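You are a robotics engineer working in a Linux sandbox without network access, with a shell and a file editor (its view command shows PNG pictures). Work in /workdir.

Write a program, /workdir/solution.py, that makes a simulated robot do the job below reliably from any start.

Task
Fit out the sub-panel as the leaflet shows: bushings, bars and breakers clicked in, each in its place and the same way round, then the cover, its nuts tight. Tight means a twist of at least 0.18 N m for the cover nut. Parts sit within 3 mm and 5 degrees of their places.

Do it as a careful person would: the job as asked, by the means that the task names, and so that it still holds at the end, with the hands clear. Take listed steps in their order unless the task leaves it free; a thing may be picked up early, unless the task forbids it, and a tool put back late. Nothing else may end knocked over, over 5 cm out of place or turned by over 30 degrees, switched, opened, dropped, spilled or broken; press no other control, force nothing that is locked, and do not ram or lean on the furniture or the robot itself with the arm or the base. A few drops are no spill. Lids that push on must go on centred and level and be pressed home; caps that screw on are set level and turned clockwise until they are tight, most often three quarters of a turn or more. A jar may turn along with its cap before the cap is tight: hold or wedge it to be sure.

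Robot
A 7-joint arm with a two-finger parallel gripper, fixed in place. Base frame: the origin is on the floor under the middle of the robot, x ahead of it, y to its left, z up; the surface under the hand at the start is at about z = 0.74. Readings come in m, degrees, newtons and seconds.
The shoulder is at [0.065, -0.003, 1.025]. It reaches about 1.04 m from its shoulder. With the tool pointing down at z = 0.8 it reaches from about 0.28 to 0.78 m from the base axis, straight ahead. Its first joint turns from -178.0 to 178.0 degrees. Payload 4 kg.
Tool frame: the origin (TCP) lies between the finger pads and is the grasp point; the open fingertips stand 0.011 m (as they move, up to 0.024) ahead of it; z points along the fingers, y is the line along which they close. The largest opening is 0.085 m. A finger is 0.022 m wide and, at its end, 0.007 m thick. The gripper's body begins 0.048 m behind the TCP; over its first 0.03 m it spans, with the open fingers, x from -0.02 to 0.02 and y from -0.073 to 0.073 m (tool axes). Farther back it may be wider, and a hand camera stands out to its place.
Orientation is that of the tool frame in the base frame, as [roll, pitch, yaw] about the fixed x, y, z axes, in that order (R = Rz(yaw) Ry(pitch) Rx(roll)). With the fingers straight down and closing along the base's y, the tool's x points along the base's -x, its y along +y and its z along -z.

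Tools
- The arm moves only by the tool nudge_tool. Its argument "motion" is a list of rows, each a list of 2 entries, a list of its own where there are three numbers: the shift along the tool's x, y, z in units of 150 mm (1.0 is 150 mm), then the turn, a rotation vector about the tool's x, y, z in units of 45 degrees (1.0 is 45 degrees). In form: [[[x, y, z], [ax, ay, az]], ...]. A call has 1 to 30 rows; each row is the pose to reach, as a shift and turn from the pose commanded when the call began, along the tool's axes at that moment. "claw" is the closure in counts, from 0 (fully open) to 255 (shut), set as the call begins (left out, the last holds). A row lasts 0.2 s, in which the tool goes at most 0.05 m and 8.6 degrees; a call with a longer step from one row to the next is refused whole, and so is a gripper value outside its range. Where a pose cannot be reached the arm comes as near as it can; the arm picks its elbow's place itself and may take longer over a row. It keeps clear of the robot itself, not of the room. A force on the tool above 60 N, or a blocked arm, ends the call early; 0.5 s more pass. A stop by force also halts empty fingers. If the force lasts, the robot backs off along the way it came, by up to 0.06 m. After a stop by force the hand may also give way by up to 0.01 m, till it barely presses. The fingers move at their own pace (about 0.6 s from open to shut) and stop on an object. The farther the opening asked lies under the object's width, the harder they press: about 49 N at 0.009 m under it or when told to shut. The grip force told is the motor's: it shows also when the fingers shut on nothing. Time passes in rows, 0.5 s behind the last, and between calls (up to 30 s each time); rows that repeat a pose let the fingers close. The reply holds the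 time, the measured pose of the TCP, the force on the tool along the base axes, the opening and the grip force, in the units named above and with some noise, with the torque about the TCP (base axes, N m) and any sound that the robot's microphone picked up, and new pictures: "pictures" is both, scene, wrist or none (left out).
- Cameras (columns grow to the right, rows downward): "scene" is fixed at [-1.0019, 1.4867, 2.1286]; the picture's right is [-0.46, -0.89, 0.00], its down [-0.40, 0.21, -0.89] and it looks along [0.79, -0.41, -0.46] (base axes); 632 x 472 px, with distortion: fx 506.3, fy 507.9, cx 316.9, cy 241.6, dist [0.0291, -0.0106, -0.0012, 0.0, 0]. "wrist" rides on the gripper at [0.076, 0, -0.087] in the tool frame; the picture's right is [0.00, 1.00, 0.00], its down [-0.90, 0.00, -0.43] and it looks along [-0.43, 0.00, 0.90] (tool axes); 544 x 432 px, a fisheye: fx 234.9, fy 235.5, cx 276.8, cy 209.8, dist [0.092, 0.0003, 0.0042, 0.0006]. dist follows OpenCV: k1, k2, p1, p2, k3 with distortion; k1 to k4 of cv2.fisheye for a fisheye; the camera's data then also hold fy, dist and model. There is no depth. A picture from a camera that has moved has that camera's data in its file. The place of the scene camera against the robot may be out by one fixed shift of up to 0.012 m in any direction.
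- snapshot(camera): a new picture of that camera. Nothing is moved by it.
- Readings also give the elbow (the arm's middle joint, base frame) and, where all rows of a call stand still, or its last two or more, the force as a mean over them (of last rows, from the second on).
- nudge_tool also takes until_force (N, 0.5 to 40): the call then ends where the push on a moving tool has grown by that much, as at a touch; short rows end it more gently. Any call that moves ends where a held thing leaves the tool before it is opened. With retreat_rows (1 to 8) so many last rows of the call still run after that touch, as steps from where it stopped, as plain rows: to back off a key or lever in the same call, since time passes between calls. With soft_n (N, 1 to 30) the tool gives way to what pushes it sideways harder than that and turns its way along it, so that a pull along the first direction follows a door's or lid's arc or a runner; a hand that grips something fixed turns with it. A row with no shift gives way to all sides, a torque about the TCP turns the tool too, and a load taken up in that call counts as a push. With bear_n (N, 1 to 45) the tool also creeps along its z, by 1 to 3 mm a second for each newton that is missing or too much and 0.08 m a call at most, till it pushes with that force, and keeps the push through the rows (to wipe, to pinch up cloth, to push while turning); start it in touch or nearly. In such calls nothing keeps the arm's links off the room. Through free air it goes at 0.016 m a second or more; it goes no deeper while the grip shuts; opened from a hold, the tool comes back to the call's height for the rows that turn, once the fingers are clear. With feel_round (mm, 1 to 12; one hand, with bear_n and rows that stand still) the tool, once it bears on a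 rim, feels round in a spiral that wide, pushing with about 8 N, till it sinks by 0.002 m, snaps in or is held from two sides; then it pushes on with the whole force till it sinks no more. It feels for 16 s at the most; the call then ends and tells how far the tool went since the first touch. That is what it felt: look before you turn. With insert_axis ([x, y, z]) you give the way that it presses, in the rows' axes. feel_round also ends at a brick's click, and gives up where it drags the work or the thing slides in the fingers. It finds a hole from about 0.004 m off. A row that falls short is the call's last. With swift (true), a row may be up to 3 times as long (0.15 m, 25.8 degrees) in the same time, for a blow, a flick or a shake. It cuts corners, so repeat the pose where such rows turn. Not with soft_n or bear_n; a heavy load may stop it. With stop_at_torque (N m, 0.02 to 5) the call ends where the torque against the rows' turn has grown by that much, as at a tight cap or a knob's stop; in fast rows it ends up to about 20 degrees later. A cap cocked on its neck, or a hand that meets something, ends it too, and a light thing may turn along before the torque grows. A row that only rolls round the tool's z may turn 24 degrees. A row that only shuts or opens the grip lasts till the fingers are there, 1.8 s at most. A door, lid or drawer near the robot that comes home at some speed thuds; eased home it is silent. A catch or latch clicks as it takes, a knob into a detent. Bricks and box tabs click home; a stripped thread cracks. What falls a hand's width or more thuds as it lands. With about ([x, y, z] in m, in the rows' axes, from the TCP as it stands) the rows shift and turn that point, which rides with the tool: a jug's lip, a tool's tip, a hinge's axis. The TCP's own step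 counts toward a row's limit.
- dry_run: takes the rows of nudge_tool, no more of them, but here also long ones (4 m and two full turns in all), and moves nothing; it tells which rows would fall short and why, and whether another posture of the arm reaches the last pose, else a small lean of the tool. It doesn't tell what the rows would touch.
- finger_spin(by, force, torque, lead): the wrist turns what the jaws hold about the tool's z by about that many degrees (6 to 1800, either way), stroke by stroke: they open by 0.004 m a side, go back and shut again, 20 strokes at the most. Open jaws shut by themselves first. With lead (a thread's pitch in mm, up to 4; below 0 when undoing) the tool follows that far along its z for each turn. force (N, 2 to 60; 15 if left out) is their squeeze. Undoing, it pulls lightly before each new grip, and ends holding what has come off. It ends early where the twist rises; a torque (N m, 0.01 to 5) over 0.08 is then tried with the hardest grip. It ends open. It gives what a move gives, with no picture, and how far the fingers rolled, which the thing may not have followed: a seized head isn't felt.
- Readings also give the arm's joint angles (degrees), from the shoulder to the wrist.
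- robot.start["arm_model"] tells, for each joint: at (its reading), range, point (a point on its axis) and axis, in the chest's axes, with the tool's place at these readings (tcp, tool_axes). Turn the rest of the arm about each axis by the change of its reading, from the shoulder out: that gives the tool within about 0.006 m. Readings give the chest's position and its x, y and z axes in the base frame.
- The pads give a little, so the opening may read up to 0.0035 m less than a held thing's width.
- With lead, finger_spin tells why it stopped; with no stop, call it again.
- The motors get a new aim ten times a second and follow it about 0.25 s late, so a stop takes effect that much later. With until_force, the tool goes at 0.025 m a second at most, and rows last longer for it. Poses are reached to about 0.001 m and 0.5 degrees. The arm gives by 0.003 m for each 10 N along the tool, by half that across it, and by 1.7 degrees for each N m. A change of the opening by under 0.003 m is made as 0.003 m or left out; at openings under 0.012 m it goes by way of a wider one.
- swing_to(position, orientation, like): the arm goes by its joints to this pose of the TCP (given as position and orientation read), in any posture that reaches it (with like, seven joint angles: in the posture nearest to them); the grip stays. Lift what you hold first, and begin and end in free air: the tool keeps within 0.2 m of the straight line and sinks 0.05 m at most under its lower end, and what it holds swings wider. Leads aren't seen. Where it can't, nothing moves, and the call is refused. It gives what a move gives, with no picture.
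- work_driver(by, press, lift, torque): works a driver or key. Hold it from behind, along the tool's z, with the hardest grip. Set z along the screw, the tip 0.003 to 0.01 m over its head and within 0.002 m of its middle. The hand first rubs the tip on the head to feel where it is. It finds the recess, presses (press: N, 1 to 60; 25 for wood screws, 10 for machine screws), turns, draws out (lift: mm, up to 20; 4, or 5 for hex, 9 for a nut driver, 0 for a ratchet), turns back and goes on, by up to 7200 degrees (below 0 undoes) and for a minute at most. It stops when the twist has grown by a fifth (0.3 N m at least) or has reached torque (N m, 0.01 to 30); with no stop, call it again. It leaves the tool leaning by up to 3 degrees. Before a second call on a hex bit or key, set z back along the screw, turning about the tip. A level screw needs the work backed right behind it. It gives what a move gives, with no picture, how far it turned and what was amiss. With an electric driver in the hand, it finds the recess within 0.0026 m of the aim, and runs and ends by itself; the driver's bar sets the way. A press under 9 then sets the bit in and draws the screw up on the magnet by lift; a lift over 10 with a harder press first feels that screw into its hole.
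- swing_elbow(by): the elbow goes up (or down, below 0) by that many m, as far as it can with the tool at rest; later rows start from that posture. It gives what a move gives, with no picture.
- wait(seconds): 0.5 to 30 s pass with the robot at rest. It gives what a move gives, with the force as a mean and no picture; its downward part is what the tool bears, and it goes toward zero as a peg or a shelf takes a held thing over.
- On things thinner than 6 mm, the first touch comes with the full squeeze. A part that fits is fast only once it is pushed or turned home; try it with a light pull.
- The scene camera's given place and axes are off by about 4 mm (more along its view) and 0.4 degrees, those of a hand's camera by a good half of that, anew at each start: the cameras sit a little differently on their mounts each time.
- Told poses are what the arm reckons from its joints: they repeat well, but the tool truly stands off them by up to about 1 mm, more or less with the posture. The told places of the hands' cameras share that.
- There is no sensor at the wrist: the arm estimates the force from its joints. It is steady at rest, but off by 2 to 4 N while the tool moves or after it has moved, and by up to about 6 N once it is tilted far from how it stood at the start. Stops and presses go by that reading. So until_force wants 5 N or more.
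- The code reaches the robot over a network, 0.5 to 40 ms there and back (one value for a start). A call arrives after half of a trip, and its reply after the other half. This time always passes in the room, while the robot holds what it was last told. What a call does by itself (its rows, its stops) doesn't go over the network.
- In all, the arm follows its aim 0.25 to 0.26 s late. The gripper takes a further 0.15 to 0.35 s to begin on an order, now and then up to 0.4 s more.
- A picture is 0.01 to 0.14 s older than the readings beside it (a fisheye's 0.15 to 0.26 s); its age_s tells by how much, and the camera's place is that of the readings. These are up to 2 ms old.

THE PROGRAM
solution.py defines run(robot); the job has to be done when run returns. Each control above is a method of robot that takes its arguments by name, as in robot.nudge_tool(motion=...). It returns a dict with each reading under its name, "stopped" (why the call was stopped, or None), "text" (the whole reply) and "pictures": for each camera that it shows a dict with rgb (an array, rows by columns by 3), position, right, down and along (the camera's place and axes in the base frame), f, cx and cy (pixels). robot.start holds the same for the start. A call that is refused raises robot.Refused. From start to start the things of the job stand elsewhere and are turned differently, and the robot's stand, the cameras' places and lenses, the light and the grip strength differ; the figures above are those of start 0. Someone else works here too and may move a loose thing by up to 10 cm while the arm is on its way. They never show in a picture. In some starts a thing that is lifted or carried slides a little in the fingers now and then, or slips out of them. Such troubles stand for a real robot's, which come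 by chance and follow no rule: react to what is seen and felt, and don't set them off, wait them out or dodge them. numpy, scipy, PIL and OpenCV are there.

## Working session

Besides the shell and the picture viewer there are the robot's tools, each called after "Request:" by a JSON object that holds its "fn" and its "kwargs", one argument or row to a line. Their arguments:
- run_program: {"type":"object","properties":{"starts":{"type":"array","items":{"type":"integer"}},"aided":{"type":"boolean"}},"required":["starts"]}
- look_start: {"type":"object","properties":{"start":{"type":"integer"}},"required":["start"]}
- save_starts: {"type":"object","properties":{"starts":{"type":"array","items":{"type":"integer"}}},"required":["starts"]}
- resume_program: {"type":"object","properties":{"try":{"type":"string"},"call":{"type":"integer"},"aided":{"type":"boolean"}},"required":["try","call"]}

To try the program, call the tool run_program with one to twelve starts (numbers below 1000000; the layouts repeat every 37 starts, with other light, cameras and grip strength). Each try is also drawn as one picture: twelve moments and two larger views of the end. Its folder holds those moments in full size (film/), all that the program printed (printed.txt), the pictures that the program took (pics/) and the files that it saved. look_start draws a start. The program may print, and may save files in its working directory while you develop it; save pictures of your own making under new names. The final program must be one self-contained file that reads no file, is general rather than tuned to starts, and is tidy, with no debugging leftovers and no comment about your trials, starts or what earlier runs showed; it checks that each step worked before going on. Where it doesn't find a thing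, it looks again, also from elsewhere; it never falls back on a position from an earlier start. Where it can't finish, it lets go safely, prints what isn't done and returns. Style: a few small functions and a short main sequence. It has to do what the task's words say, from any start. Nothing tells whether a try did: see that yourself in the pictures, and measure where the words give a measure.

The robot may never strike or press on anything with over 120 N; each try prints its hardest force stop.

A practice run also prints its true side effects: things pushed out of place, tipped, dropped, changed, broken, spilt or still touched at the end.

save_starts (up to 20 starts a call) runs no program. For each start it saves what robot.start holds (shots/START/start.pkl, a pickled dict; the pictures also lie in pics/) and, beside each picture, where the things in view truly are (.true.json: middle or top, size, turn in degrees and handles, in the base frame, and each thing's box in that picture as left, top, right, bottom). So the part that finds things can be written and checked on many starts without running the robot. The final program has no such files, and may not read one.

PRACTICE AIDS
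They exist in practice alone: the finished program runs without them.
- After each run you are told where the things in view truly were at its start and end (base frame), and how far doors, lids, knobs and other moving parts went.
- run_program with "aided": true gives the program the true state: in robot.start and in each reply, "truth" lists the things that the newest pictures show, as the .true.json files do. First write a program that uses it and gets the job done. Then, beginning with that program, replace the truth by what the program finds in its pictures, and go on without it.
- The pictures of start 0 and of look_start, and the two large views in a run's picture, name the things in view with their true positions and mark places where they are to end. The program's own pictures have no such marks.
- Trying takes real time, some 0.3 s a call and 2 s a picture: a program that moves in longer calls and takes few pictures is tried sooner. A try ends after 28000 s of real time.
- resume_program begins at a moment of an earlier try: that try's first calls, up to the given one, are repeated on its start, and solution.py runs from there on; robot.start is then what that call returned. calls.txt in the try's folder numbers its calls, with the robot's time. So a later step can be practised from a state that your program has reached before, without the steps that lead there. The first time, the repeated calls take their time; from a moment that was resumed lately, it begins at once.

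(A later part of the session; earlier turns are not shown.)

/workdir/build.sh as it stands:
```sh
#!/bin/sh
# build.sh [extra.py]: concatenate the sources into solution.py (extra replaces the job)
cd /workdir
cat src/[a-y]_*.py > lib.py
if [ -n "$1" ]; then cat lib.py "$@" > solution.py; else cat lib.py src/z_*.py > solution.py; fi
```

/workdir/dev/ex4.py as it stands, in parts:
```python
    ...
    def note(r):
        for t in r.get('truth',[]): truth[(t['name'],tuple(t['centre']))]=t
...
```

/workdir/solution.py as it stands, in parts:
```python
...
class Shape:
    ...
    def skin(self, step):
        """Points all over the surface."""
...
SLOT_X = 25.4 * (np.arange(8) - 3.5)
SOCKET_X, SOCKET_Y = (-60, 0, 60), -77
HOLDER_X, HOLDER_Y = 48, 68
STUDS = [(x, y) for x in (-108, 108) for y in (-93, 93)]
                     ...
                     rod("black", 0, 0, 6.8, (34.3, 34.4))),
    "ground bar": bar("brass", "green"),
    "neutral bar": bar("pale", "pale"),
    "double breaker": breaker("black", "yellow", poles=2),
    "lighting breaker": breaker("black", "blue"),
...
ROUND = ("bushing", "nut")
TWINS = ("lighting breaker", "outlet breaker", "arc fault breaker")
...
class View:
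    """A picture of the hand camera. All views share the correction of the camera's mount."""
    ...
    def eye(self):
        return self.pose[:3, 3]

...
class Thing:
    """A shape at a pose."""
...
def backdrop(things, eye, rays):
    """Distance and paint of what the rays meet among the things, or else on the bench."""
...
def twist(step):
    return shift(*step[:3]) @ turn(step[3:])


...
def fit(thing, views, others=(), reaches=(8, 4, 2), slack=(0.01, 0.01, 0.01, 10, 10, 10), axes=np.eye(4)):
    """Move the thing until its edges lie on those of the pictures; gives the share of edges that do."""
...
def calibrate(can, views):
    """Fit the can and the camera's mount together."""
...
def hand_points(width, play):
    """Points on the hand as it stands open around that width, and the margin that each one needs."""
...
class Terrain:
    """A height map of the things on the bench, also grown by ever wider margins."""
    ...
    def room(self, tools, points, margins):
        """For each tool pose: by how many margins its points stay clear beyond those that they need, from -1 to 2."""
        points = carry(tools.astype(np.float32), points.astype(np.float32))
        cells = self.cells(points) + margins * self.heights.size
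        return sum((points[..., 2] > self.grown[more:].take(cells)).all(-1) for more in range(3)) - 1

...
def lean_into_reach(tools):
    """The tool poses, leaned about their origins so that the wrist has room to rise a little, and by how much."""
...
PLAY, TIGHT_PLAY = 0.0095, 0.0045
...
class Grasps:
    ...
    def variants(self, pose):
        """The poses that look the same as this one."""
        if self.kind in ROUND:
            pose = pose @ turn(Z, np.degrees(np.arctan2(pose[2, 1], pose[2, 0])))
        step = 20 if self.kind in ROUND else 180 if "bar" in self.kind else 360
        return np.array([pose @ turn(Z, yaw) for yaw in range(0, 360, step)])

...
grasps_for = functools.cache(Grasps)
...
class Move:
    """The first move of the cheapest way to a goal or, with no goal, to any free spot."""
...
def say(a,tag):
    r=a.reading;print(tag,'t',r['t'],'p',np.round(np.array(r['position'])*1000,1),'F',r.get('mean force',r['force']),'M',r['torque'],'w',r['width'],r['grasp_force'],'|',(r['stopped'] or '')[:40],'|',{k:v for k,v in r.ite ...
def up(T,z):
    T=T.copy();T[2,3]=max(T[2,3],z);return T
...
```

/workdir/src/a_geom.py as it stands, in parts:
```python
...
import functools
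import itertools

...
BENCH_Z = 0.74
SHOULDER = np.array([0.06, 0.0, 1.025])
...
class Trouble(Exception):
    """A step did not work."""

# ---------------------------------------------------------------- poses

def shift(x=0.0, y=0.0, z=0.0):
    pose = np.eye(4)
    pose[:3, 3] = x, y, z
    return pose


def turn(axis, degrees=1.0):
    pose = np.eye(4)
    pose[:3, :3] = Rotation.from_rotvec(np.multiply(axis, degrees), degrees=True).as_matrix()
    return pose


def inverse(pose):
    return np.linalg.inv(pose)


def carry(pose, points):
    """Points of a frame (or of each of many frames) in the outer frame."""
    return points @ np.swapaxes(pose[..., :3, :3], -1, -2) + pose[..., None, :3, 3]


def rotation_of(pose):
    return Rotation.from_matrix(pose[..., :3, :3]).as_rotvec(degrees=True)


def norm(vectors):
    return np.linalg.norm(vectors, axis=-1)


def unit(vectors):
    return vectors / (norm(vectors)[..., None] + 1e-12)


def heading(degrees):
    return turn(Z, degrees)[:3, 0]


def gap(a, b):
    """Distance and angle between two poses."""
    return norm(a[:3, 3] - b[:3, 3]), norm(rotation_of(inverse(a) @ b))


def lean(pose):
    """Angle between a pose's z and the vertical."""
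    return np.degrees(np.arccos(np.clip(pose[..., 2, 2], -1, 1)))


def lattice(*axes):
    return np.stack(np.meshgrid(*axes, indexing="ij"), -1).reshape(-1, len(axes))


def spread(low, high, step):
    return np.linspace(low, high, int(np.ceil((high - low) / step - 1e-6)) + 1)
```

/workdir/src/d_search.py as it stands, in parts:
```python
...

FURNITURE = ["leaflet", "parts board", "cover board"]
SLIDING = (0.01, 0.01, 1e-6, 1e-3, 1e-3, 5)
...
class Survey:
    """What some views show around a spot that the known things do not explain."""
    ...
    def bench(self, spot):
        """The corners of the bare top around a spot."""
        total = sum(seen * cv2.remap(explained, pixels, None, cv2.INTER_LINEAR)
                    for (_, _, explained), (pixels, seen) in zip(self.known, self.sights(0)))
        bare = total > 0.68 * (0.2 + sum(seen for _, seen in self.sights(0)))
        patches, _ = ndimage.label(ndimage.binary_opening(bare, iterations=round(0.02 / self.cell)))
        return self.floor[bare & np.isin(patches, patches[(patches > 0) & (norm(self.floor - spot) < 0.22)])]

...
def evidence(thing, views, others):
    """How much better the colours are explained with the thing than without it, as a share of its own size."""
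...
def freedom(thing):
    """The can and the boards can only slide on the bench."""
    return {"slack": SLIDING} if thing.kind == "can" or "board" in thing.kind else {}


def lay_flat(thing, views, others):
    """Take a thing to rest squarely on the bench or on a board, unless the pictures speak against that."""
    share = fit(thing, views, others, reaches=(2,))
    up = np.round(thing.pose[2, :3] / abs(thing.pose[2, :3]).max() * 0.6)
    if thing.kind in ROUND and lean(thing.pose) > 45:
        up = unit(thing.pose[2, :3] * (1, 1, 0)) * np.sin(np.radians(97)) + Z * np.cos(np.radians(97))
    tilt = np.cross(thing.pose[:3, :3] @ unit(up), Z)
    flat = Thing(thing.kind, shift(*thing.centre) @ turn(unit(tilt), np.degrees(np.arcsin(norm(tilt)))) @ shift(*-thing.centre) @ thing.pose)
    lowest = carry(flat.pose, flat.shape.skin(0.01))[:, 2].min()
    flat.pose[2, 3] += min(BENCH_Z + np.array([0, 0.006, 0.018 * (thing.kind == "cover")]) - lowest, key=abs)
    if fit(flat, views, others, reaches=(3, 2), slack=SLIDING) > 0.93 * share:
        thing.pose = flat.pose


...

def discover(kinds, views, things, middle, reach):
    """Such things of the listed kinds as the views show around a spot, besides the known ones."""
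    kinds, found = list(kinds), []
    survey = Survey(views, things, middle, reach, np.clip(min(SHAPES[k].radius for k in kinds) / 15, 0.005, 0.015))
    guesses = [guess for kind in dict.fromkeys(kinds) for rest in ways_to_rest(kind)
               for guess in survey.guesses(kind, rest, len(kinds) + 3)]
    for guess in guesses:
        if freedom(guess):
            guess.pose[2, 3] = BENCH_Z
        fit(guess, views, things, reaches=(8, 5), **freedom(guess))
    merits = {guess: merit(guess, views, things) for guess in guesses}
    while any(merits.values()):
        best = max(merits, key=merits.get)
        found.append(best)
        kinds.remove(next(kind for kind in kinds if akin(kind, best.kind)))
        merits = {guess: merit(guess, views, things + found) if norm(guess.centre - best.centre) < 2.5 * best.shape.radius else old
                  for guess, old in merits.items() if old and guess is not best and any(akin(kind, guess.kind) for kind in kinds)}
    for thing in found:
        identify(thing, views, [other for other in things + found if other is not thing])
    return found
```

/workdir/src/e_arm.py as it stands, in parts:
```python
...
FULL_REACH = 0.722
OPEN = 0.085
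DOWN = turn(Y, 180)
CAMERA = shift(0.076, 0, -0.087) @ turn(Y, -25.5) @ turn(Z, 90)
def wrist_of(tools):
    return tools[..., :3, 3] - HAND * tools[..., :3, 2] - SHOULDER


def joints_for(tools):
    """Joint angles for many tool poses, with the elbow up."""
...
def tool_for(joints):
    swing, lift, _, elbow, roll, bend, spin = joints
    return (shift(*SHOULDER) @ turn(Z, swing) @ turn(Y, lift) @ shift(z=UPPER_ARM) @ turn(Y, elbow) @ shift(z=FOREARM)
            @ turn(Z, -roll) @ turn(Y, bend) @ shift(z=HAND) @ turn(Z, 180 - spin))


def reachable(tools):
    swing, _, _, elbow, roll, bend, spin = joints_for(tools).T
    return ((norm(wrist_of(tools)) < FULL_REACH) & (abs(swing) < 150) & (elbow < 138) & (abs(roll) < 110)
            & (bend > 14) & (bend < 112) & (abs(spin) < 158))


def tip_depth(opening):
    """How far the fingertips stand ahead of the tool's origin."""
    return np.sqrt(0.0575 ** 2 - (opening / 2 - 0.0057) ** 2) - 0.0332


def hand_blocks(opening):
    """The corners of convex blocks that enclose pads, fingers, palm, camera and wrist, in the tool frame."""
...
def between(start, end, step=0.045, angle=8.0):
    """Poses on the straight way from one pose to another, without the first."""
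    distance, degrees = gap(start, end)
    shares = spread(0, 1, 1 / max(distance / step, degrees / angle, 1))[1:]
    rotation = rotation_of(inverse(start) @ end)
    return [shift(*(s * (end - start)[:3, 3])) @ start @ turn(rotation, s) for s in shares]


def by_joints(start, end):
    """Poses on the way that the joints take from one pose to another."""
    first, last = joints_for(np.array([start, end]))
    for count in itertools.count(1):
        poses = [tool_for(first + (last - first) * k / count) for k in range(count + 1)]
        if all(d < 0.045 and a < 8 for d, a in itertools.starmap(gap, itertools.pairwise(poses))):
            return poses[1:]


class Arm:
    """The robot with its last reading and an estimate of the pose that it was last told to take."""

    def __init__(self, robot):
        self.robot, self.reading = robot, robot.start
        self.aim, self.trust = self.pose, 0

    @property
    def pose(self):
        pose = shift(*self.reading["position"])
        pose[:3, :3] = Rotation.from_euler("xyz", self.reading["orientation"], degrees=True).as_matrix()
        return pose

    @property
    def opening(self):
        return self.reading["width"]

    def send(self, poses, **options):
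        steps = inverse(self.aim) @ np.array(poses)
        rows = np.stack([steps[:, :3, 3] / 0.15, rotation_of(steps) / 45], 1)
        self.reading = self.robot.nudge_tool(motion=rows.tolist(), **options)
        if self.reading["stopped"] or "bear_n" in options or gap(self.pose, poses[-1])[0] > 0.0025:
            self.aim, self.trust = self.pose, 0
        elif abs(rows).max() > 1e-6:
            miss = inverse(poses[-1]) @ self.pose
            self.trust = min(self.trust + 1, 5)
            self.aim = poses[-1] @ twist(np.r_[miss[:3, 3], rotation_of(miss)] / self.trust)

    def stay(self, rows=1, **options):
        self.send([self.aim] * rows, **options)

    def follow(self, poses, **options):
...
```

```bash
cd /workdir && python3 - <<'EOF'
p='/workdir/src/e_arm.py';s=open(p).read()
a=s.index('def by_joints')
s=s[:a]+'''def by_joints(start, end):
    """Poses on the way that the joints take from one pose to another, without the first."""
    first, last = joints_for(np.array([start, end]))
    for count in itertools.count(1):
        poses = [tool_for(first + (last - first) * k / count) for k in range(count + 1)]
        if all(d < 0.04 and a < 7.5 for d, a in itertools.starmap(gap, itertools.pairwise(poses))):
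            return poses[1:]


def within_reach(tool):
    """The pose, drawn toward the robot as far as it has to be."""
    wrist = wrist_of(tool)
    excess = norm(wrist[:2]) - np.sqrt(FULL_REACH ** 2 - wrist[2] ** 2)
    return shift(*(-max(excess, 0) * unit(wrist[:2]))) @ tool


class Arm:
    """The robot with its last reading, what it has heard, and an estimate of the pose that it was last told to take."""

    def __init__(self, robot):
        self.robot, self.reading, self.sounds = robot, robot.start, ""
        self.aim, self.trust = self.pose, 0
        self.calls = 0  #dbg

    @property
    def pose(self):
        pose = shift(*self.reading["position"])
        pose[:3, :3] = Rotation.from_euler("xyz", self.reading["orientation"], degrees=True).as_matrix()
        return pose

    @property
    def opening(self):
        return self.reading["width"]

    @property
    def force(self):
        return np.array(self.reading.get("mean force", self.reading["force"]))

    def call(self, control, **arguments):
        try:
            self.reading = control(**arguments)
        except self.robot.Refused as refusal:
            raise Trouble(f"a call was refused ({refusal})") from None
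        self.sounds += str(self.reading.get("heard", ""))
        self.calls += 1  #dbg
        if self.reading.get("heard") or self.reading["stopped"]: note("    !", self.calls, self.reading.get("heard", ""), (self.reading["stopped"] or "")[:70], self.reading["force"])  #dbg

    def send(self, poses, free=True, **options):
        """One call. Each move in free air ends with a small random miss, so many of them tell the aim better than one."""
        steps = inverse(self.aim) @ np.array(poses)
        rows = np.stack([steps[:, :3, 3] / 0.15, rotation_of(steps) / 45], 1)
        self.call(self.robot.nudge_tool, motion=rows.tolist(), **options)
        miss = inverse(poses[-1]) @ self.pose
        if self.reading["stopped"] or "bear_n" in options or (free and norm(miss[:3, 3]) > 0.0025):
            self.aim, self.trust = self.pose, 0
        elif abs(rows).max() > 1e-6:
            self.trust = min(self.trust + free, 5)
            self.aim = poses[-1] @ twist(np.r_[miss[:3, 3], rotation_of(miss)] * free / max(self.trust, 1))

    def stay(self, rows=1, **options):
        self.send([self.aim] * rows, free=False, **options)

    def follow(self, poses, step=0.045, **options):
        """Go through poses in free air."""
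        poses = [pose for pair in itertools.pairwise([self.aim] + poses) for pose in between(*pair, step)]
        for first in range(0, len(poses), 28):
            stretch = poses[first:first + 28]
            self.send(between(self.aim, stretch[0]) + stretch[1:], **options)
            distance, degrees = gap(self.pose, stretch[-1])
            if self.reading["stopped"] or distance > 0.006 or degrees > 3:
                note("    short", round(distance, 4), round(degrees, 1), self.reading["joint angles"], joints_for(stretch[-1][None]).round(), self.reading["text"][-200:])  #dbg
                raise Trouble(f"the arm fell short ({self.reading['stopped']})")

    def lower(self, pose):
        """Go down to a pose, stopping at a touch; true if the hand got there."""
        self.send(between(self.aim, pose, 0.005), until_force=9)
        return gap(self.pose, pose)[0] < 0.0025

    def align(self, pose, points):
        """Nudge the hand until these points of its frame stand right above where that pose puts them."""
        for tries in range(14):
            if norm(carry(self.pose - pose, points)[:, :2]).max() < 0.00025 + 0.00004 * tries:
                break
            self.follow([shift(z=0.0005 * (tries % 2)) @ pose])

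    def bear(self, newtons, rows, **options):
        """Push straight down with that force."""
        self.stay(rows, bear_n=newtons, insert_axis=(-self.aim[2, :3]).tolist(), **options)

    def swing(self, pose):
        """Go to a pose with the elbow up."""
        self.call(self.robot.swing_to, position=pose[:3, 3].tolist(), like=joints_for(pose[None])[0].tolist(),
                  orientation=Rotation.from_matrix(pose[:3, :3]).as_euler("xyz", degrees=True).tolist())
        self.aim, self.trust = self.pose, 1

    def grip(self, opening):
        self.stay(claw=int(np.clip(255 * (1 - opening / OPEN), 0, 255)))
'''
s=s.replace("(abs(spin) < 158)","(abs(spin) < 152)")
open(p,'w').write(s)

p='/workdir/src/d_search.py';s=open(p).read()
s=s.replace("def discover(kinds, views, things, middle, reach):","def discover(kinds, views, things, middle, reach, hints=()):")
s=s.replace('''    for guess in guesses:
        if freedom(guess):''','''    guesses += [Thing(hint.kind, hint.pose.copy()) for hint in hints]
    for guess in guesses:
        if freedom(guess):''')
open(p,'w').write(s)

p='/workdir/src/a_geom.py';s=open(p).read()
s=s.replace('''# ---------------------------------------------------------------- poses
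''','''def note(*words): print(*[np.round(w, 2).tolist() if isinstance(w, (np.ndarray, float, np.floating)) else w for w in words], flush=True)  #dbg
def off(a, b): return "%s %s" % (((a - b)[:3, 3] * 1000).round(1), rotation_of(a @ inverse(b)).round(1))  #dbg
# ---------------------------------------------------------------- poses
''')
open(p,'w').write(s)
EOF
cat > src/g_world.py <<'EOF'


# ---------------------------------------------------------------- moving about and looking

SAFE_Z = BENCH_Z + 0.105
HOVER = shift(z=0.03)
BREAKERS = ["double breaker"] + 2 * list(TWINS)
SMALL_PARTS = ["ground bar", "neutral bar"] + 3 * ["bushing"]
NUTS = 4 * ["nut"]


def aimed(eye, target, roll):
    """The tool pose that puts the camera at the eye, with the target a little above the middle of its picture."""
    along, camera = unit(target - eye), shift(*eye)
    right = unit(np.cross(heading(roll), along))
    camera[:3, :3] = np.transpose([right, np.cross(along, right), along])
    return camera @ turn(X, -12) @ inverse(CAMERA)


def on_bench(pose):
    return shift(*pose[:2, 3], BENCH_Z) @ turn(Z, np.degrees(np.arctan2(pose[1, 0], pose[0, 0])))


class Workplace:
    """The arm, and what is known of the things on the bench."""

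    def __init__(self, robot):
        self.arm, self.things, self.bench = Arm(robot), [], None
        self.can, self.fitted = None, {}
        self.held, self.grasp = None, None
        self.last_seen = {}

    def others(self, *left_out):
        return [thing for thing in self.things if thing not in left_out and thing is not self.held]

    def loose(self):
        return [thing for thing in self.others(self.can, *self.fitted) if thing.kind not in FURNITURE]

    def missing(self, kinds):
        return list((Counter(kinds) - Counter(thing.kind for thing in self.things)).elements())

    def terrain(self, *left_out):
        return Terrain(self.others(*left_out), self.bench)

    def place_can(self, pose):
        self.can.pose = pose
        for thing, seat in self.fitted.items():
            thing.pose = pose @ seat

    # ---- moving

    def outline(self):
        """Points on the hand and on what it holds, in the tool frame, and the margins that they need."""
        points, margins = hand_points(0, OPEN)
        if self.held:
            load = carry(inverse(self.grasp), self.held.shape.skin(self.held.shape.radius / 8))
            points, margins = np.vstack([points, load]), np.r_[margins, np.ones(len(load), int)]
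        return points, margins

    def raised(self, tool):
        """The pose, lifted till the hand and its load are above all but the leaflet."""
        return within_reach(shift(z=max(SAFE_Z - carry(tool, self.outline()[0])[:, 2].min(), 0)) @ tool)

    def rise(self):
        start = self.arm.aim
        height = self.raised(start)[2, 3] - start[2, 3]
        if height > 0.002:
            self.arm.follow([within_reach(shift(z=z) @ start) for z in spread(0, height, 0.015)[1:]])

    def travel(self, goal):
        """Go up, and across to stand above the goal; nearer to the robot if something is in the way."""
        self.rise()
        arm, terrain, ends = self.arm, self.terrain(), [self.raised(self.arm.aim), self.raised(goal)]
        if abs(arm.reading["joint angles"] - joints_for(arm.pose[None])[0]).max() > 25:
            note("    posture", arm.reading["joint angles"], joints_for(arm.pose[None])[0])  #dbg
            arm.follow([within_reach(shift(z=0.06) @ ends[0])])
            arm.swing(arm.aim)
        for back in (0, 0.04, 0.08, 0.15):
            inner = [shift(*(-back * unit(wrist_of(end)[:2]))) @ end for end in ends]
            way = [self.raised(pose) for pose in by_joints(*inner)]
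            if terrain.room(np.array(way), *self.outline()).min() >= 0:
                return arm.follow(inner[:1] + way + ends[1:] if back else way)
        raise Trouble("there is no free way")

    def sink(self, goal):
        """Come down from above the goal."""
        height = max(self.arm.aim[2, 3] - goal[2, 3], 0.001)
        self.arm.follow([within_reach(shift(z=z) @ goal) for z in spread(0, height, 0.015)[-2::-1]])

    # ---- looking

    def look(self):
        """Take a picture; gives a view of the surroundings and one that also shows what the hand holds."""
        self.arm.stay(pictures="wrist")
        picture, tool = self.arm.reading["pictures"]["wrist"], self.arm.pose
        hand = [carry(tool, block) for block in hand_blocks(self.arm.opening)[:-2]]
        solids = zip(self.held.shape.low, self.held.shape.high) if self.held else []
        load = [carry(tool @ inverse(self.grasp), 1.0 * lattice(*zip(low, high))) for low, high in solids]
        return View(picture, hand + load), View(picture, hand)

    def look_at(self, target, count, distance, subject=None):
        """Views of a spot from several sides."""
        sides = [Z] + [turn(heading(side), tilt)[:3, 2] for tilt in (20, 35, 50) for side in range(0, 360, 30)]
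        spots, costs = target + lattice(*[(-0.01, 0.01)] * 2, [0.005]), []
        for side in sides:
            offsets = spots - target - distance * side
            hidden = backdrop(self.others(subject), target + distance * side, unit(offsets))[0] < norm(offsets) - 0.015
            costs += [3 * hidden.mean() + 2 * (1 - side[2])] * 8
        tools = np.array([self.raised(aimed(target + distance * side, target, roll)) for side in sides for roll in range(0, 360, 45)])
        able = reachable(tools) & (lean(tools) > 125) & (self.terrain().room(tools, *self.outline()) > 0)
        sights = unit((tools @ CAMERA)[:, :3, 3] - target)
        costs = np.where(able, costs, np.inf) + 10 * norm((tools @ CAMERA)[:, :3, 3] - target - distance * np.repeat(sides, 8, 0))
        views = []
        while len(views) < count and able.any():
            best = (costs + abs(joints_for(tools) - joints_for(self.arm.aim[None])).max(1) / 150).argmin()
            self.travel(tools[best])
            views.append(self.look()[0])
            costs += 2.5 * np.maximum(1 - norm(sights - sights[best]) / 0.8, 0)
            costs += 0.5 * np.maximum(tools[:, :3, 0] @ tools[best, :3, 0], 0)
        return views

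    def add(self, kinds, views, middle, reach, hints=()):
        """Look for such things in the views, and keep those that are found."""
        found = discover(kinds, views, self.others(), middle, reach, hints) if kinds and views else []
        self.things += found
        for thing in found:
            if not freedom(thing) and thing.kind != "leaflet":
                lay_flat(thing, views, self.others(thing))
            note("  found", thing.kind, thing.centre * 1000, "lean", lean(thing.pose), "share", fit(Thing(thing.kind, thing.pose), views, self.others(thing), (2,)), "gain", np.divide(*evidence(thing, views, self.others(thing))))  #dbg
        return found

    def survey(self):
        """Find the can, set the camera right on it, and find all the rest."""
        arm, middle, views = self.arm, np.array([0.4, 0.25, BENCH_Z]), []
        arm.follow([shift(z=max(1.12 - arm.pose[2, 3], 0)) @ arm.pose])
        for side in (85, 50, 15, -20, -45):
            arm.swing(aimed(SHOULDER + 0.54 * heading(side) + 0.195 * Z, SHOULDER + 0.66 * heading(side) - 0.285 * Z, side + 180))
            views.append(self.look()[0])
        if not self.add(["can"], views, middle, 0.75):
            raise Trouble("the can was not found")
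        self.can = self.things[0]
        self.add(["leaflet"], views, middle, 0.75)
        share = calibrate(self.can, self.look_at(self.can.centre, 6, 0.22, self.can))
        note("mount", off(View.mount, np.eye(4)), share, self.can.pose[:3, 3] * 1000)  #dbg
        self.add(["cover"], views, middle, 0.75)
        parts = np.median([thing.centre for thing in discover(BREAKERS, views, self.things, middle, 0.75)], 0)
        close = self.look_at(parts, 7, 0.29)
        for kinds in (BREAKERS, SMALL_PARTS):
            self.add(kinds, close, parts, 0.33)
        self.add(["parts board"], views + close, parts, 0.33)
        cover = self.find("cover").centre
        close = self.look_at(cover - 0.08 * unit(cover - SHOULDER), 3, 0.3)
        self.add(["cover board"], views + close, cover, 0.4)
        self.add(NUTS, close, cover, 0.35)
        self.bench = Survey(views, self.things, middle, 0.75, 0.007).bench(self.can.centre)

    def find(self, kind):
        """A loose thing of that kind; if none is known, it is looked for all over the bench."""
        areas = [self.last_seen.get(kind)] + [thing.centre for thing in self.things if thing.kind in ("parts board", "can", "cover board")]
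        for middle in [area for area in areas if area is not None] * 2:
            if any(thing.kind == kind for thing in self.loose()):
                break
            group = next((kinds for kinds in (BREAKERS, SMALL_PARTS, NUTS) if kind in kinds), [kind])
            self.add(self.missing(group), self.look_at(middle, 5, 0.27), middle, 0.33)
        known = [thing for thing in self.loose() if thing.kind == kind]
        if not known:
            raise Trouble(f"no {kind} was found")
        return min(known, key=lambda thing: 5 * (lean(thing.pose) > 45)
                   + grasps_for(kind).costs(thing.pose, self.terrain(thing), leeway=14)[0].min())

    def inspect(self, thing):
        """Look closely at a thing and its neighbours; gives the thing as it is found now, or None."""
        middle = self.last_seen[thing.kind] = thing.centre
        views = self.look_at(middle, 2, max(0.2, 1.5 * thing.shape.radius), thing)
        gone = [thing]
        for other in self.loose():
            if other is not thing and norm(other.centre - middle) < 0.17:
                gain, size = evidence(other, views, self.others(other))
                if gain < 0.05 * size and size > other.shape.radius ** 2:
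                    note("  gone", other.kind, gain / size)  #dbg
                    gone.append(other)
        self.things = [other for other in self.things if other not in gone]
        found = self.add([other.kind for other in gone], views, middle, 0.12 + thing.shape.radius + 0.1 * (len(gone) > 1), [thing])
        found = [other for other in found if other.kind == thing.kind]
        if found: note("  inspected", off(found[0].pose, thing.pose))  #dbg
        return min(found, key=lambda other: norm(other.centre - middle), default=None)
EOF
cat > src/h_hands.py <<'EOF'


# ---------------------------------------------------------------- taking and putting

# How far above its seat each sort of part first meets the rim of its place.
ENTRY = {"bushing": 0.010, "bar": 0.006, "breaker": 0.0095, "cover": 0.0125, "nut": 0.0105}


def take(work, thing, move):
    """Take a thing as planned, after a last look at it from just above."""
    arm = work.arm
    thing.pose = min(grasps_for(thing.kind).variants(thing.pose), key=lambda pose: gap(pose @ move.grasp, move.take)[1])
    work.travel(move.take)
    arm.grip(move.width + move.play)
    work.sink(HOVER @ move.take)
    seen = Thing(thing.kind, thing.pose)
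    share = fit(seen, work.look()[:1], work.others(thing), slack=(0.002, 0.002, 0.0003, 0.3, 0.3, 0.1 if thing.kind in ROUND and lean(thing.pose) < 45 else 2))
    note("  hover", share, off(seen.pose, thing.pose), "opening", arm.opening * 1000, (move.width + move.play) * 1000)  #dbg
    if share < 0.15 or norm(seen.centre - thing.centre) > 0.003:
        raise Trouble(f"the {thing.kind} is not where it was")
    tool, thing.pose = seen.pose @ inverse(thing.pose) @ move.take, seen.pose
    if not arm.lower(tool):
        raise Trouble(f"the fingers met something beside the {thing.kind}")
    grasp = inverse(thing.pose) @ arm.pose
    arm.grip(0)
    note("  grip", arm.opening * 1000, move.width * 1000, off(arm.pose, tool), arm.force)  #dbg
    if not -0.004 < arm.opening - move.width < 0.004:
        raise Trouble(f"the fingers did not close on the {thing.kind}")
    miss = inverse(move.grasp) @ grasp
    work.held, work.grasp = thing, move.grasp @ shift(miss[0, 3], 0, miss[2, 3]) @ turn(Y, rotation_of(miss)[1])
    arm.follow([within_reach(HOVER @ arm.aim)], step=0.01)


def check_hold(work, view):
    """See how the thing sits in the fingers."""
    thing, tool = work.held, work.arm.pose
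    thing.pose = before = tool @ inverse(work.grasp)
    loose = Thing(thing.kind, before); s2 = fit(loose, [view], work.others(), reaches=(12, 6, 3, 2), slack=(0.003, 0.003, 0.003, 3, 3, 3), axes=tool)  #dbg
    share = fit(thing, [view], work.others(), reaches=(12, 6, 3, 2), slack=(0.0008, 0.0003, 0.002, 0.4, 2, 0.4), axes=tool)
    note("  hold", share, off(inverse(tool) @ thing.pose, inverse(tool) @ before), "loose", s2, off(inverse(tool) @ loose.pose, inverse(tool) @ before))  #dbg
    if share < 0.15:
        raise Trouble(f"the {thing.kind} has shifted in the fingers")
    work.grasp = inverse(thing.pose) @ tool


def let_go(work, play=PLAY):
    arm = work.arm
    work.held.pose = arm.pose @ inverse(work.grasp)
    arm.grip(arm.opening + play)
    work.held = None


def put_down(work, pose):
    """Set the held thing down in that pose."""
    work.travel(pose @ work.grasp)
    check_hold(work, work.look()[1])
    work.sink(shift(z=0.015) @ pose @ work.grasp)
    there = work.arm.lower(pose @ work.grasp)
    note("  put", off(work.arm.pose @ inverse(work.grasp), pose), work.arm.force)  #dbg
    if not there:
        raise Trouble(f"the {work.held.kind} met something on its way down")
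    let_go(work)
    work.rise()


# ---------------------------------------------------------------- seating

def check_can(work, views):
    """See where the can stands as the arm reckons in this posture."""
    seen = Thing("can", on_bench(work.can.pose))
    share = fit(seen, views, work.others(work.can), slack=(0.002, 0.002, 0.001, 0.15, 0.15, 0.7))
    note("  can", share, off(seen.pose, work.can.pose))  #dbg
    if share < 0.2 or gap(seen.pose, work.can.pose)[0] > 0.005:
        raise Trouble("the can is not where it was")
    work.place_can(seen.pose)


def height_over(work, seat):
    """How far the held thing is above its seat."""
    return (work.arm.pose @ inverse(work.grasp) - work.can.pose @ seat)[2, 3]


def enter(work, seat):
    """Bring the held thing over its seat and let it sink in."""
    arm, thing = work.arm, work.held
    entry, views = ENTRY[thing.kind.split()[-1]], []
    aside = shift(x=0.003 * ("breaker" in thing.kind and abs(seat[0, 3] + 0.076) > 0.005), z=entry + 0.004)
    work.travel(work.can.pose @ aside @ seat @ work.grasp)
    for lower in (True, False):
        around, near = work.look()
        views.append(around)
        check_hold(work, near)
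        check_can(work, views)
        if lower:
            work.sink(work.can.pose @ aside @ seat @ work.grasp)
    arm.align(shift(z=entry + 0.003) @ work.can.pose @ seat @ work.grasp, carry(inverse(work.grasp), thing.shape.corners[::2]))
    note("  aligned", off(arm.pose @ inverse(work.grasp), work.can.pose @ seat))  #dbg
    arm.bear(8, 10)
    note("  entered", off(arm.pose @ inverse(work.grasp), work.can.pose @ seat), arm.force)  #dbg
    if height_over(work, seat) > entry - 0.0025:
        arm.bear(10, 4, feel_round=3)
        note("  felt", off(arm.pose @ inverse(work.grasp), work.can.pose @ seat), arm.force)  #dbg
        if height_over(work, seat) > entry - 0.0025:
            raise Trouble(f"the {thing.kind} did not go into its place")


def ease(arm):
    """Take the push off."""
    for _ in range(3):
        arm.bear(2, 8)
        if arm.force[2] < 6:
            break


def press(arm, forces, lowest):
    """Push down ever harder till something snaps or the hand has come down that far; true if it snapped."""
    for newtons in forces:
        if "snap" in arm.sounds or arm.pose[2, 3] < lowest:
            break
        arm.bear(newtons, 10)
        note("  press", newtons, (arm.pose[2, 3] - lowest) * 1000, arm.force, arm.sounds)  #dbg
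    ease(arm)
    return "snap" in arm.sounds


def press_on_top(work, thing):
    """Push a part home with the fingertips: a breaker on its shoulders, others on their top."""
    opening, top = (0.047, 0.055) if "breaker" in thing.kind else (0, thing.shape.high[:, 2].max())
    tools = thing.pose @ shift(z=top + 0.008 + tip_depth(opening)) @ np.array([DOWN, turn(Z, 180) @ DOWN])
    tools = lean_into_reach(tools)[0]
    tool = tools[abs(joints_for(tools)[:, 6]).argmin()]
    work.travel(tool)
    work.arm.grip(opening)
    work.sink(tool)
    snapped = press(work.arm, (15, 30, 45, 45), tool[2, 3] - 0.016)
    work.rise()
    return snapped


def release(work, seat):
    thing = work.held
    let_go(work)
    work.fitted[thing] = seat
    work.place_can(work.can.pose)
    work.rise()


def click_in(work, seat):
    arm, thing = work.arm, work.held
    arm.sounds = ""
    enter(work, seat)
    snapped = press(arm, (22, 32, 42), arm.pose[2, 3] - height_over(work, seat) - 0.002)
    note("  pressed", snapped, off(arm.pose @ inverse(work.grasp), work.can.pose @ seat), arm.force)  #dbg
    release(work, seat)
    if not snapped and not press_on_top(work, thing):
        raise Trouble(f"the {thing.kind} did not click in")


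def lay_on(work, seat):
    enter(work, seat)
    if height_over(work, seat) > 0.003:
        raise Trouble("the cover does not lie flat")
    ease(work.arm)
    release(work, seat)


def screw_on(work, seat):
    raise SystemExit
EOF
cat > src/z_job.py <<'EOF'


# ---------------------------------------------------------------- the job

# The leaflet's steps: what goes where, in millimetres in the can's frame, and how it is fixed.
STEPS = (
    [("bushing", (x, SOCKET_Y, 12), click_in) for x in SOCKET_X]
    + [("ground bar", (HOLDER_X, HOLDER_Y, 30), click_in), ("neutral bar", (-HOLDER_X, HOLDER_Y, 30), click_in)]
    + [("double breaker", (SLOT_X[:2].mean(), 0, 12), click_in)]
    + [(f"{kind} breaker", (x, 0, 12), click_in)
       for kind, x in zip(("lighting", "arc fault", "outlet", "lighting", "outlet", "arc fault"), SLOT_X[2:])]
    + [("cover", (0, 0, 70), lay_on)]
    + [("nut", (x, y, 72), screw_on) for x, y in STUDS])


def clear_around(work, thing):
    """Move the nearest neighbour of a thing that cannot be taken out of the way."""
    for other in sorted(work.loose(), key=lambda other: norm(other.centre - thing.centre)):
        if other is not thing and other.kind != "cover" and norm(other.centre - thing.centre) < 0.12:
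            other = work.inspect(other)
            if other and np.isfinite((move := Move(other, None, work.terrain(other))).cost):
                note(" park", other.kind, move.cost)  #dbg
                take(work, other, move)
                return put_down(work, move.put @ inverse(move.grasp))
    raise Trouble(f"the {thing.kind} cannot be taken")


def advance(work, kind, seat, fix):
    """Bring a part one move nearer to its seat; true once it is fixed there."""
    thing = work.inspect(work.find(kind))
    if not thing:
        return False
    goal = on_bench(work.can.pose)
    move = Move(thing, goal @ seat, work.terrain(thing))
    note(" move", kind, "call", work.arm.calls, "t", work.arm.reading["t"], "cost", move.cost, move.last, "w", move.width * 1000, "tilt", 180 - lean(move.take), 180 - lean(move.put), move.play * 1000, move.put[:3, 3] * 1000)  #dbg
    if not np.isfinite(move.cost):
        clear_around(work, thing)
        return False
    take(work, thing, move)
    if move.last:
        fix(work, inverse(goal) @ move.put @ inverse(move.grasp))
    else:
        put_down(work, move.put @ inverse(move.grasp))
    return move.last


def recover(work):
    """After a mishap: stop pushing, set down what the hand still holds, and lift the hand clear."""
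    arm = work.arm
    arm.stay(2)
    if arm.force[2] > 8:
        ease(arm)
    if work.held:
        work.held.pose = arm.pose @ inverse(work.grasp)
        if arm.opening < 0.004:
            work.held = None
    if work.held:
        work.rise()
        thing, terrain = work.held, work.terrain()
        raise SystemExit
    arm.grip(max(arm.opening + 0.008, 0.02))
    work.rise()


def do_step(work, kind, place, fix):
    for _ in range(12):
        try:
            if advance(work, kind, shift(*np.divide(place, 1000)), fix):
                return
        except Trouble as trouble:
            print(f"{kind}: {trouble}")
            recover(work)
    raise Trouble(f"the {kind} could not be fitted")


def run(robot):
    work, left = Workplace(robot), list(STEPS)
    try:
        work.survey()
        while left:
            keep(work, len(STEPS) - len(left))  #dbg
            do_step(work, *left[0])
            left.pop(0)
    except Trouble as trouble:
        print(f"Stopped: {trouble}. Not done: {', '.join(kind for kind, _, _ in left)}.")
def keep(work, step):  #dbg
    import pickle  #dbg
    note("STEP", step, "call", work.arm.calls, "t", work.arm.reading["t"])  #dbg
    pickle.dump((View.mount, [(t.kind, t.pose, work.fitted.get(t)) for t in work.things], work.bench, work.arm.calls), open(f"state{step}.pkl", "wb"))  #dbg
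EOF
sed -i 's/^import itertools$/import itertools\nfrom collections import Counter/' src/a_geom.py && ./build.sh && python3 -c "import solution" && wc -l solution.py
```

```text
1467 solution.py
```

Request:
{"fn": "run_program", "kwargs": {
  "starts": [3]
}}

```text
start 3: the program ran to its end; ended at 768 s after 374 calls; force stops 1, the hardest at 75 N; side effects: sub breaker6 is still touched; picture: runs/016_start3/film.png
truly, at the start (base frame, m): sub-panel can middle [0.52, 0.471, 0.781], turned -38.0 degrees; panel cover middle [0.225, 0.709, 0.767], turned -146.0 degrees; double breaker middle [0.644, 0.216, 0.787], turned -45.0 degrees; lighting breaker middle [0.77, 0.37, 0.756], turned 22.0 degrees; cover nut middle [0.057, 0.636, 0.75], turned 150.0 degrees; arc fault breaker middle [0.662, 0.349, 0.787], turned -45.0 degrees; outlet breaker middle [0.8, 0.109, 0.78], turned -35.0 degrees; lighting breaker middle [0.59, 0.27, 0.787], turned -45.0 degrees; cable bushing middle [0.648, 0.076, 0.764], turned -45.0 degrees; outlet breaker middle [0.699, 0.313, 0.787], turned -45.0 degrees; arc fault breaker middle [0.865, 0.308, 0.752], turned -171.0 degrees; ground bar middle [0.695, 0.125, 0.756], turned -45.0 degrees; neutral bar middle [0.734, 0.164, 0.756], turned -45.0 degrees; cable bushing middle [0.535, 0.189, 0.764], turned -45.0 degrees; cable bushing middle [0.592, 0.132, 0.764], turned -45.0 degrees; cover nut middle [0.189, 0.519, 0.753], turned -46.0 degrees
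truly, at the end (base frame, m): sub-panel can middle [0.52, 0.471, 0.781], turned -38.0 degrees; panel cover middle [0.225, 0.709, 0.767], turned -146.0 degrees; double breaker middle [0.46, 0.518, 0.793], turned -38.0 degrees; lighting breaker middle [0.77, 0.37, 0.756], turned 22.0 degrees; cover nut middle [0.057, 0.636, 0.75], turned 150.0 degrees; arc fault breaker middle [0.511, 0.479, 0.801], turned -38.0 degrees; outlet breaker middle [0.8, 0.109, 0.78], turned -35.0 degrees; lighting breaker middle [0.49, 0.494, 0.793], turned -38.0 degrees; cable bushing middle [0.425, 0.447, 0.771], turned 23.0 degrees; outlet breaker middle [0.699, 0.313, 0.787], turned -45.0 degrees; arc fault breaker middle [0.512, 0.48, 0.887], turned -38.0 degrees; ground bar middle [0.6, 0.495, 0.78], turned -38.0 degrees; neutral bar middle [0.524, 0.554, 0.78], turned -38.0 degrees; cable bushing middle [0.52, 0.373, 0.771], turned 58.0 degrees; cable bushing middle [0.473, 0.41, 0.771], turned -21.0 degrees; cover nut middle [0.189, 0.519, 0.753], turned -46.0 degrees
9, 752.1] lean 90.0 share 0.52 gain 0.48
  inspected [-0.8  0.7  2.3] [0.1 0.8 0.3]
 move arc fault breaker call 316 t 660.0 cost 20.1 False w 75.0 tilt 30.0 30.0 9.5 [418.46, 295.87, 765.8]
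  hover 0.46 [-0.2 -0.1 -0.2] [ 0.   0.  -0.1] opening 84.4 84.5
  grip 75.2 75.0 [0.1 0.1 0.1] [ 0.  -0.2 -0.3] [-1.49, -1.27, 0.72]
  hold 0.56 [-1.4 -0.3  2.8] [ 0.1  1.5 -0.2] loose 0.56 [-1.5 -0.5  2.8] [0.5 1.6 0.2]
  put [ 0.5  0.1 -0.2] [0.  0.  0.1] [-1.2, -1.6, 0.5]
    posture [78.8, 35.0, 30.7, 106.6, 17.8, 40.2, -96.9] [58.06, 32.73, 0.0, 105.86, 40.23, 47.99, -117.36]
  found arc fault breaker [432.75, 288.22, 751.07] lean 88.53 share 0.4 gain 0.38
  inspected [ 0.3  0.2 -1.8] [-0.9 -1.2 -0.3]
 move arc fault breaker call 336 t 698.1 cost 12.76 False w 42.0 tilt 43.53 45.0 9.5 [419.16, 295.47, 821.08]
    posture [-10.8, 34.0, -28.1, 117.3, -42.7, 30.8, -65.1] [9.5, 30.55, 0.0, 117.97, -60.26, 42.64, -49.65]
  hover 0.44 [ 1.  -0.5 -0.3] [-0.1 -0.1  0.2] opening 52.0 51.5
  grip 42.0 42.0 [-0.2 -0.3  0.5] [-0.1 -0.1 -0.1] [-1.55, 0.41, 3.4]
    posture [-4.6, 64.6, -47.9, 64.8, 5.5, 86.4, 117.4] [15.25, 55.47, 0.0, 65.88, -29.0, 91.93, 142.35]
  hold 0.42 [0.7 0.3 0.7] [0.2 0.7 0. ] loose 0.44 [1.2 0.  0.4] [1.4 1.7 0.5]
  put [-0.2  0.2  0. ] [0.1 0.2 0. ] [-1.2, -2.4, 1.5]
    posture [86.9, 41.6, 28.8, 108.6, 40.1, 44.4, 54.4] [67.62, 39.21, 0.0, 107.83, 57.16, 57.37, 39.66]
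  found arc fault breaker [429.88, 288.15, 777.89] lean 0.47 share 0.52 gain 0.49
  inspected [-2.  -0.4 -1.6] [-0.6 -0.1 -0. ]
 move arc fault breaker call 361 t 746.2 cost 2.87 True w 42.0 tilt 0.47 0.0 9.5 [510.54, 478.91, 831.61]
  hover 0.42 [-0.7  1.   0.1] [0.1 0.2 0.7] opening 52.4 51.5
  grip 42.0 42.0 [-0.2  0.1 -0.3] [ 0.1 -0.2  0.1] [0.05, -1.71, 2.36]
  hold 0.45 [ 0.8  0.4 -0.2] [-0.5  1.4  0. ] loose 0.45 [ 0.8  0.6 -0.3] [-0.6  1.3 -0.1]
  can 0.57 [-0.2 -0.2 -0.4] [-0.1  0.1 -0. ]
    ! 372  stopped in row 6: the force on the tool passed its limit at 75 N (the  [-1.8, -2.2, 3.7]
    short 0.07 0.9 [42.0, 56.5, -17.6, 41.2, 16.4, 83.5, 88.1] [[47.0, 58.0, 0.0, 48.0, 1.0, 73.0, 94.0]] 0.0, 0.0, 1.0]]
stops so far: 1, the hardest at 75 N
stopped in row 6: the force on the tool passed its limit at 75 N (the readings are from after the stop); the commanded pose is now the measured one
arc fault breaker: the arm fell short (stopped in row 6: the force on the tool passed its limit at 75 N (the readings are from after the stop); the commanded pose is now the measured one)
```

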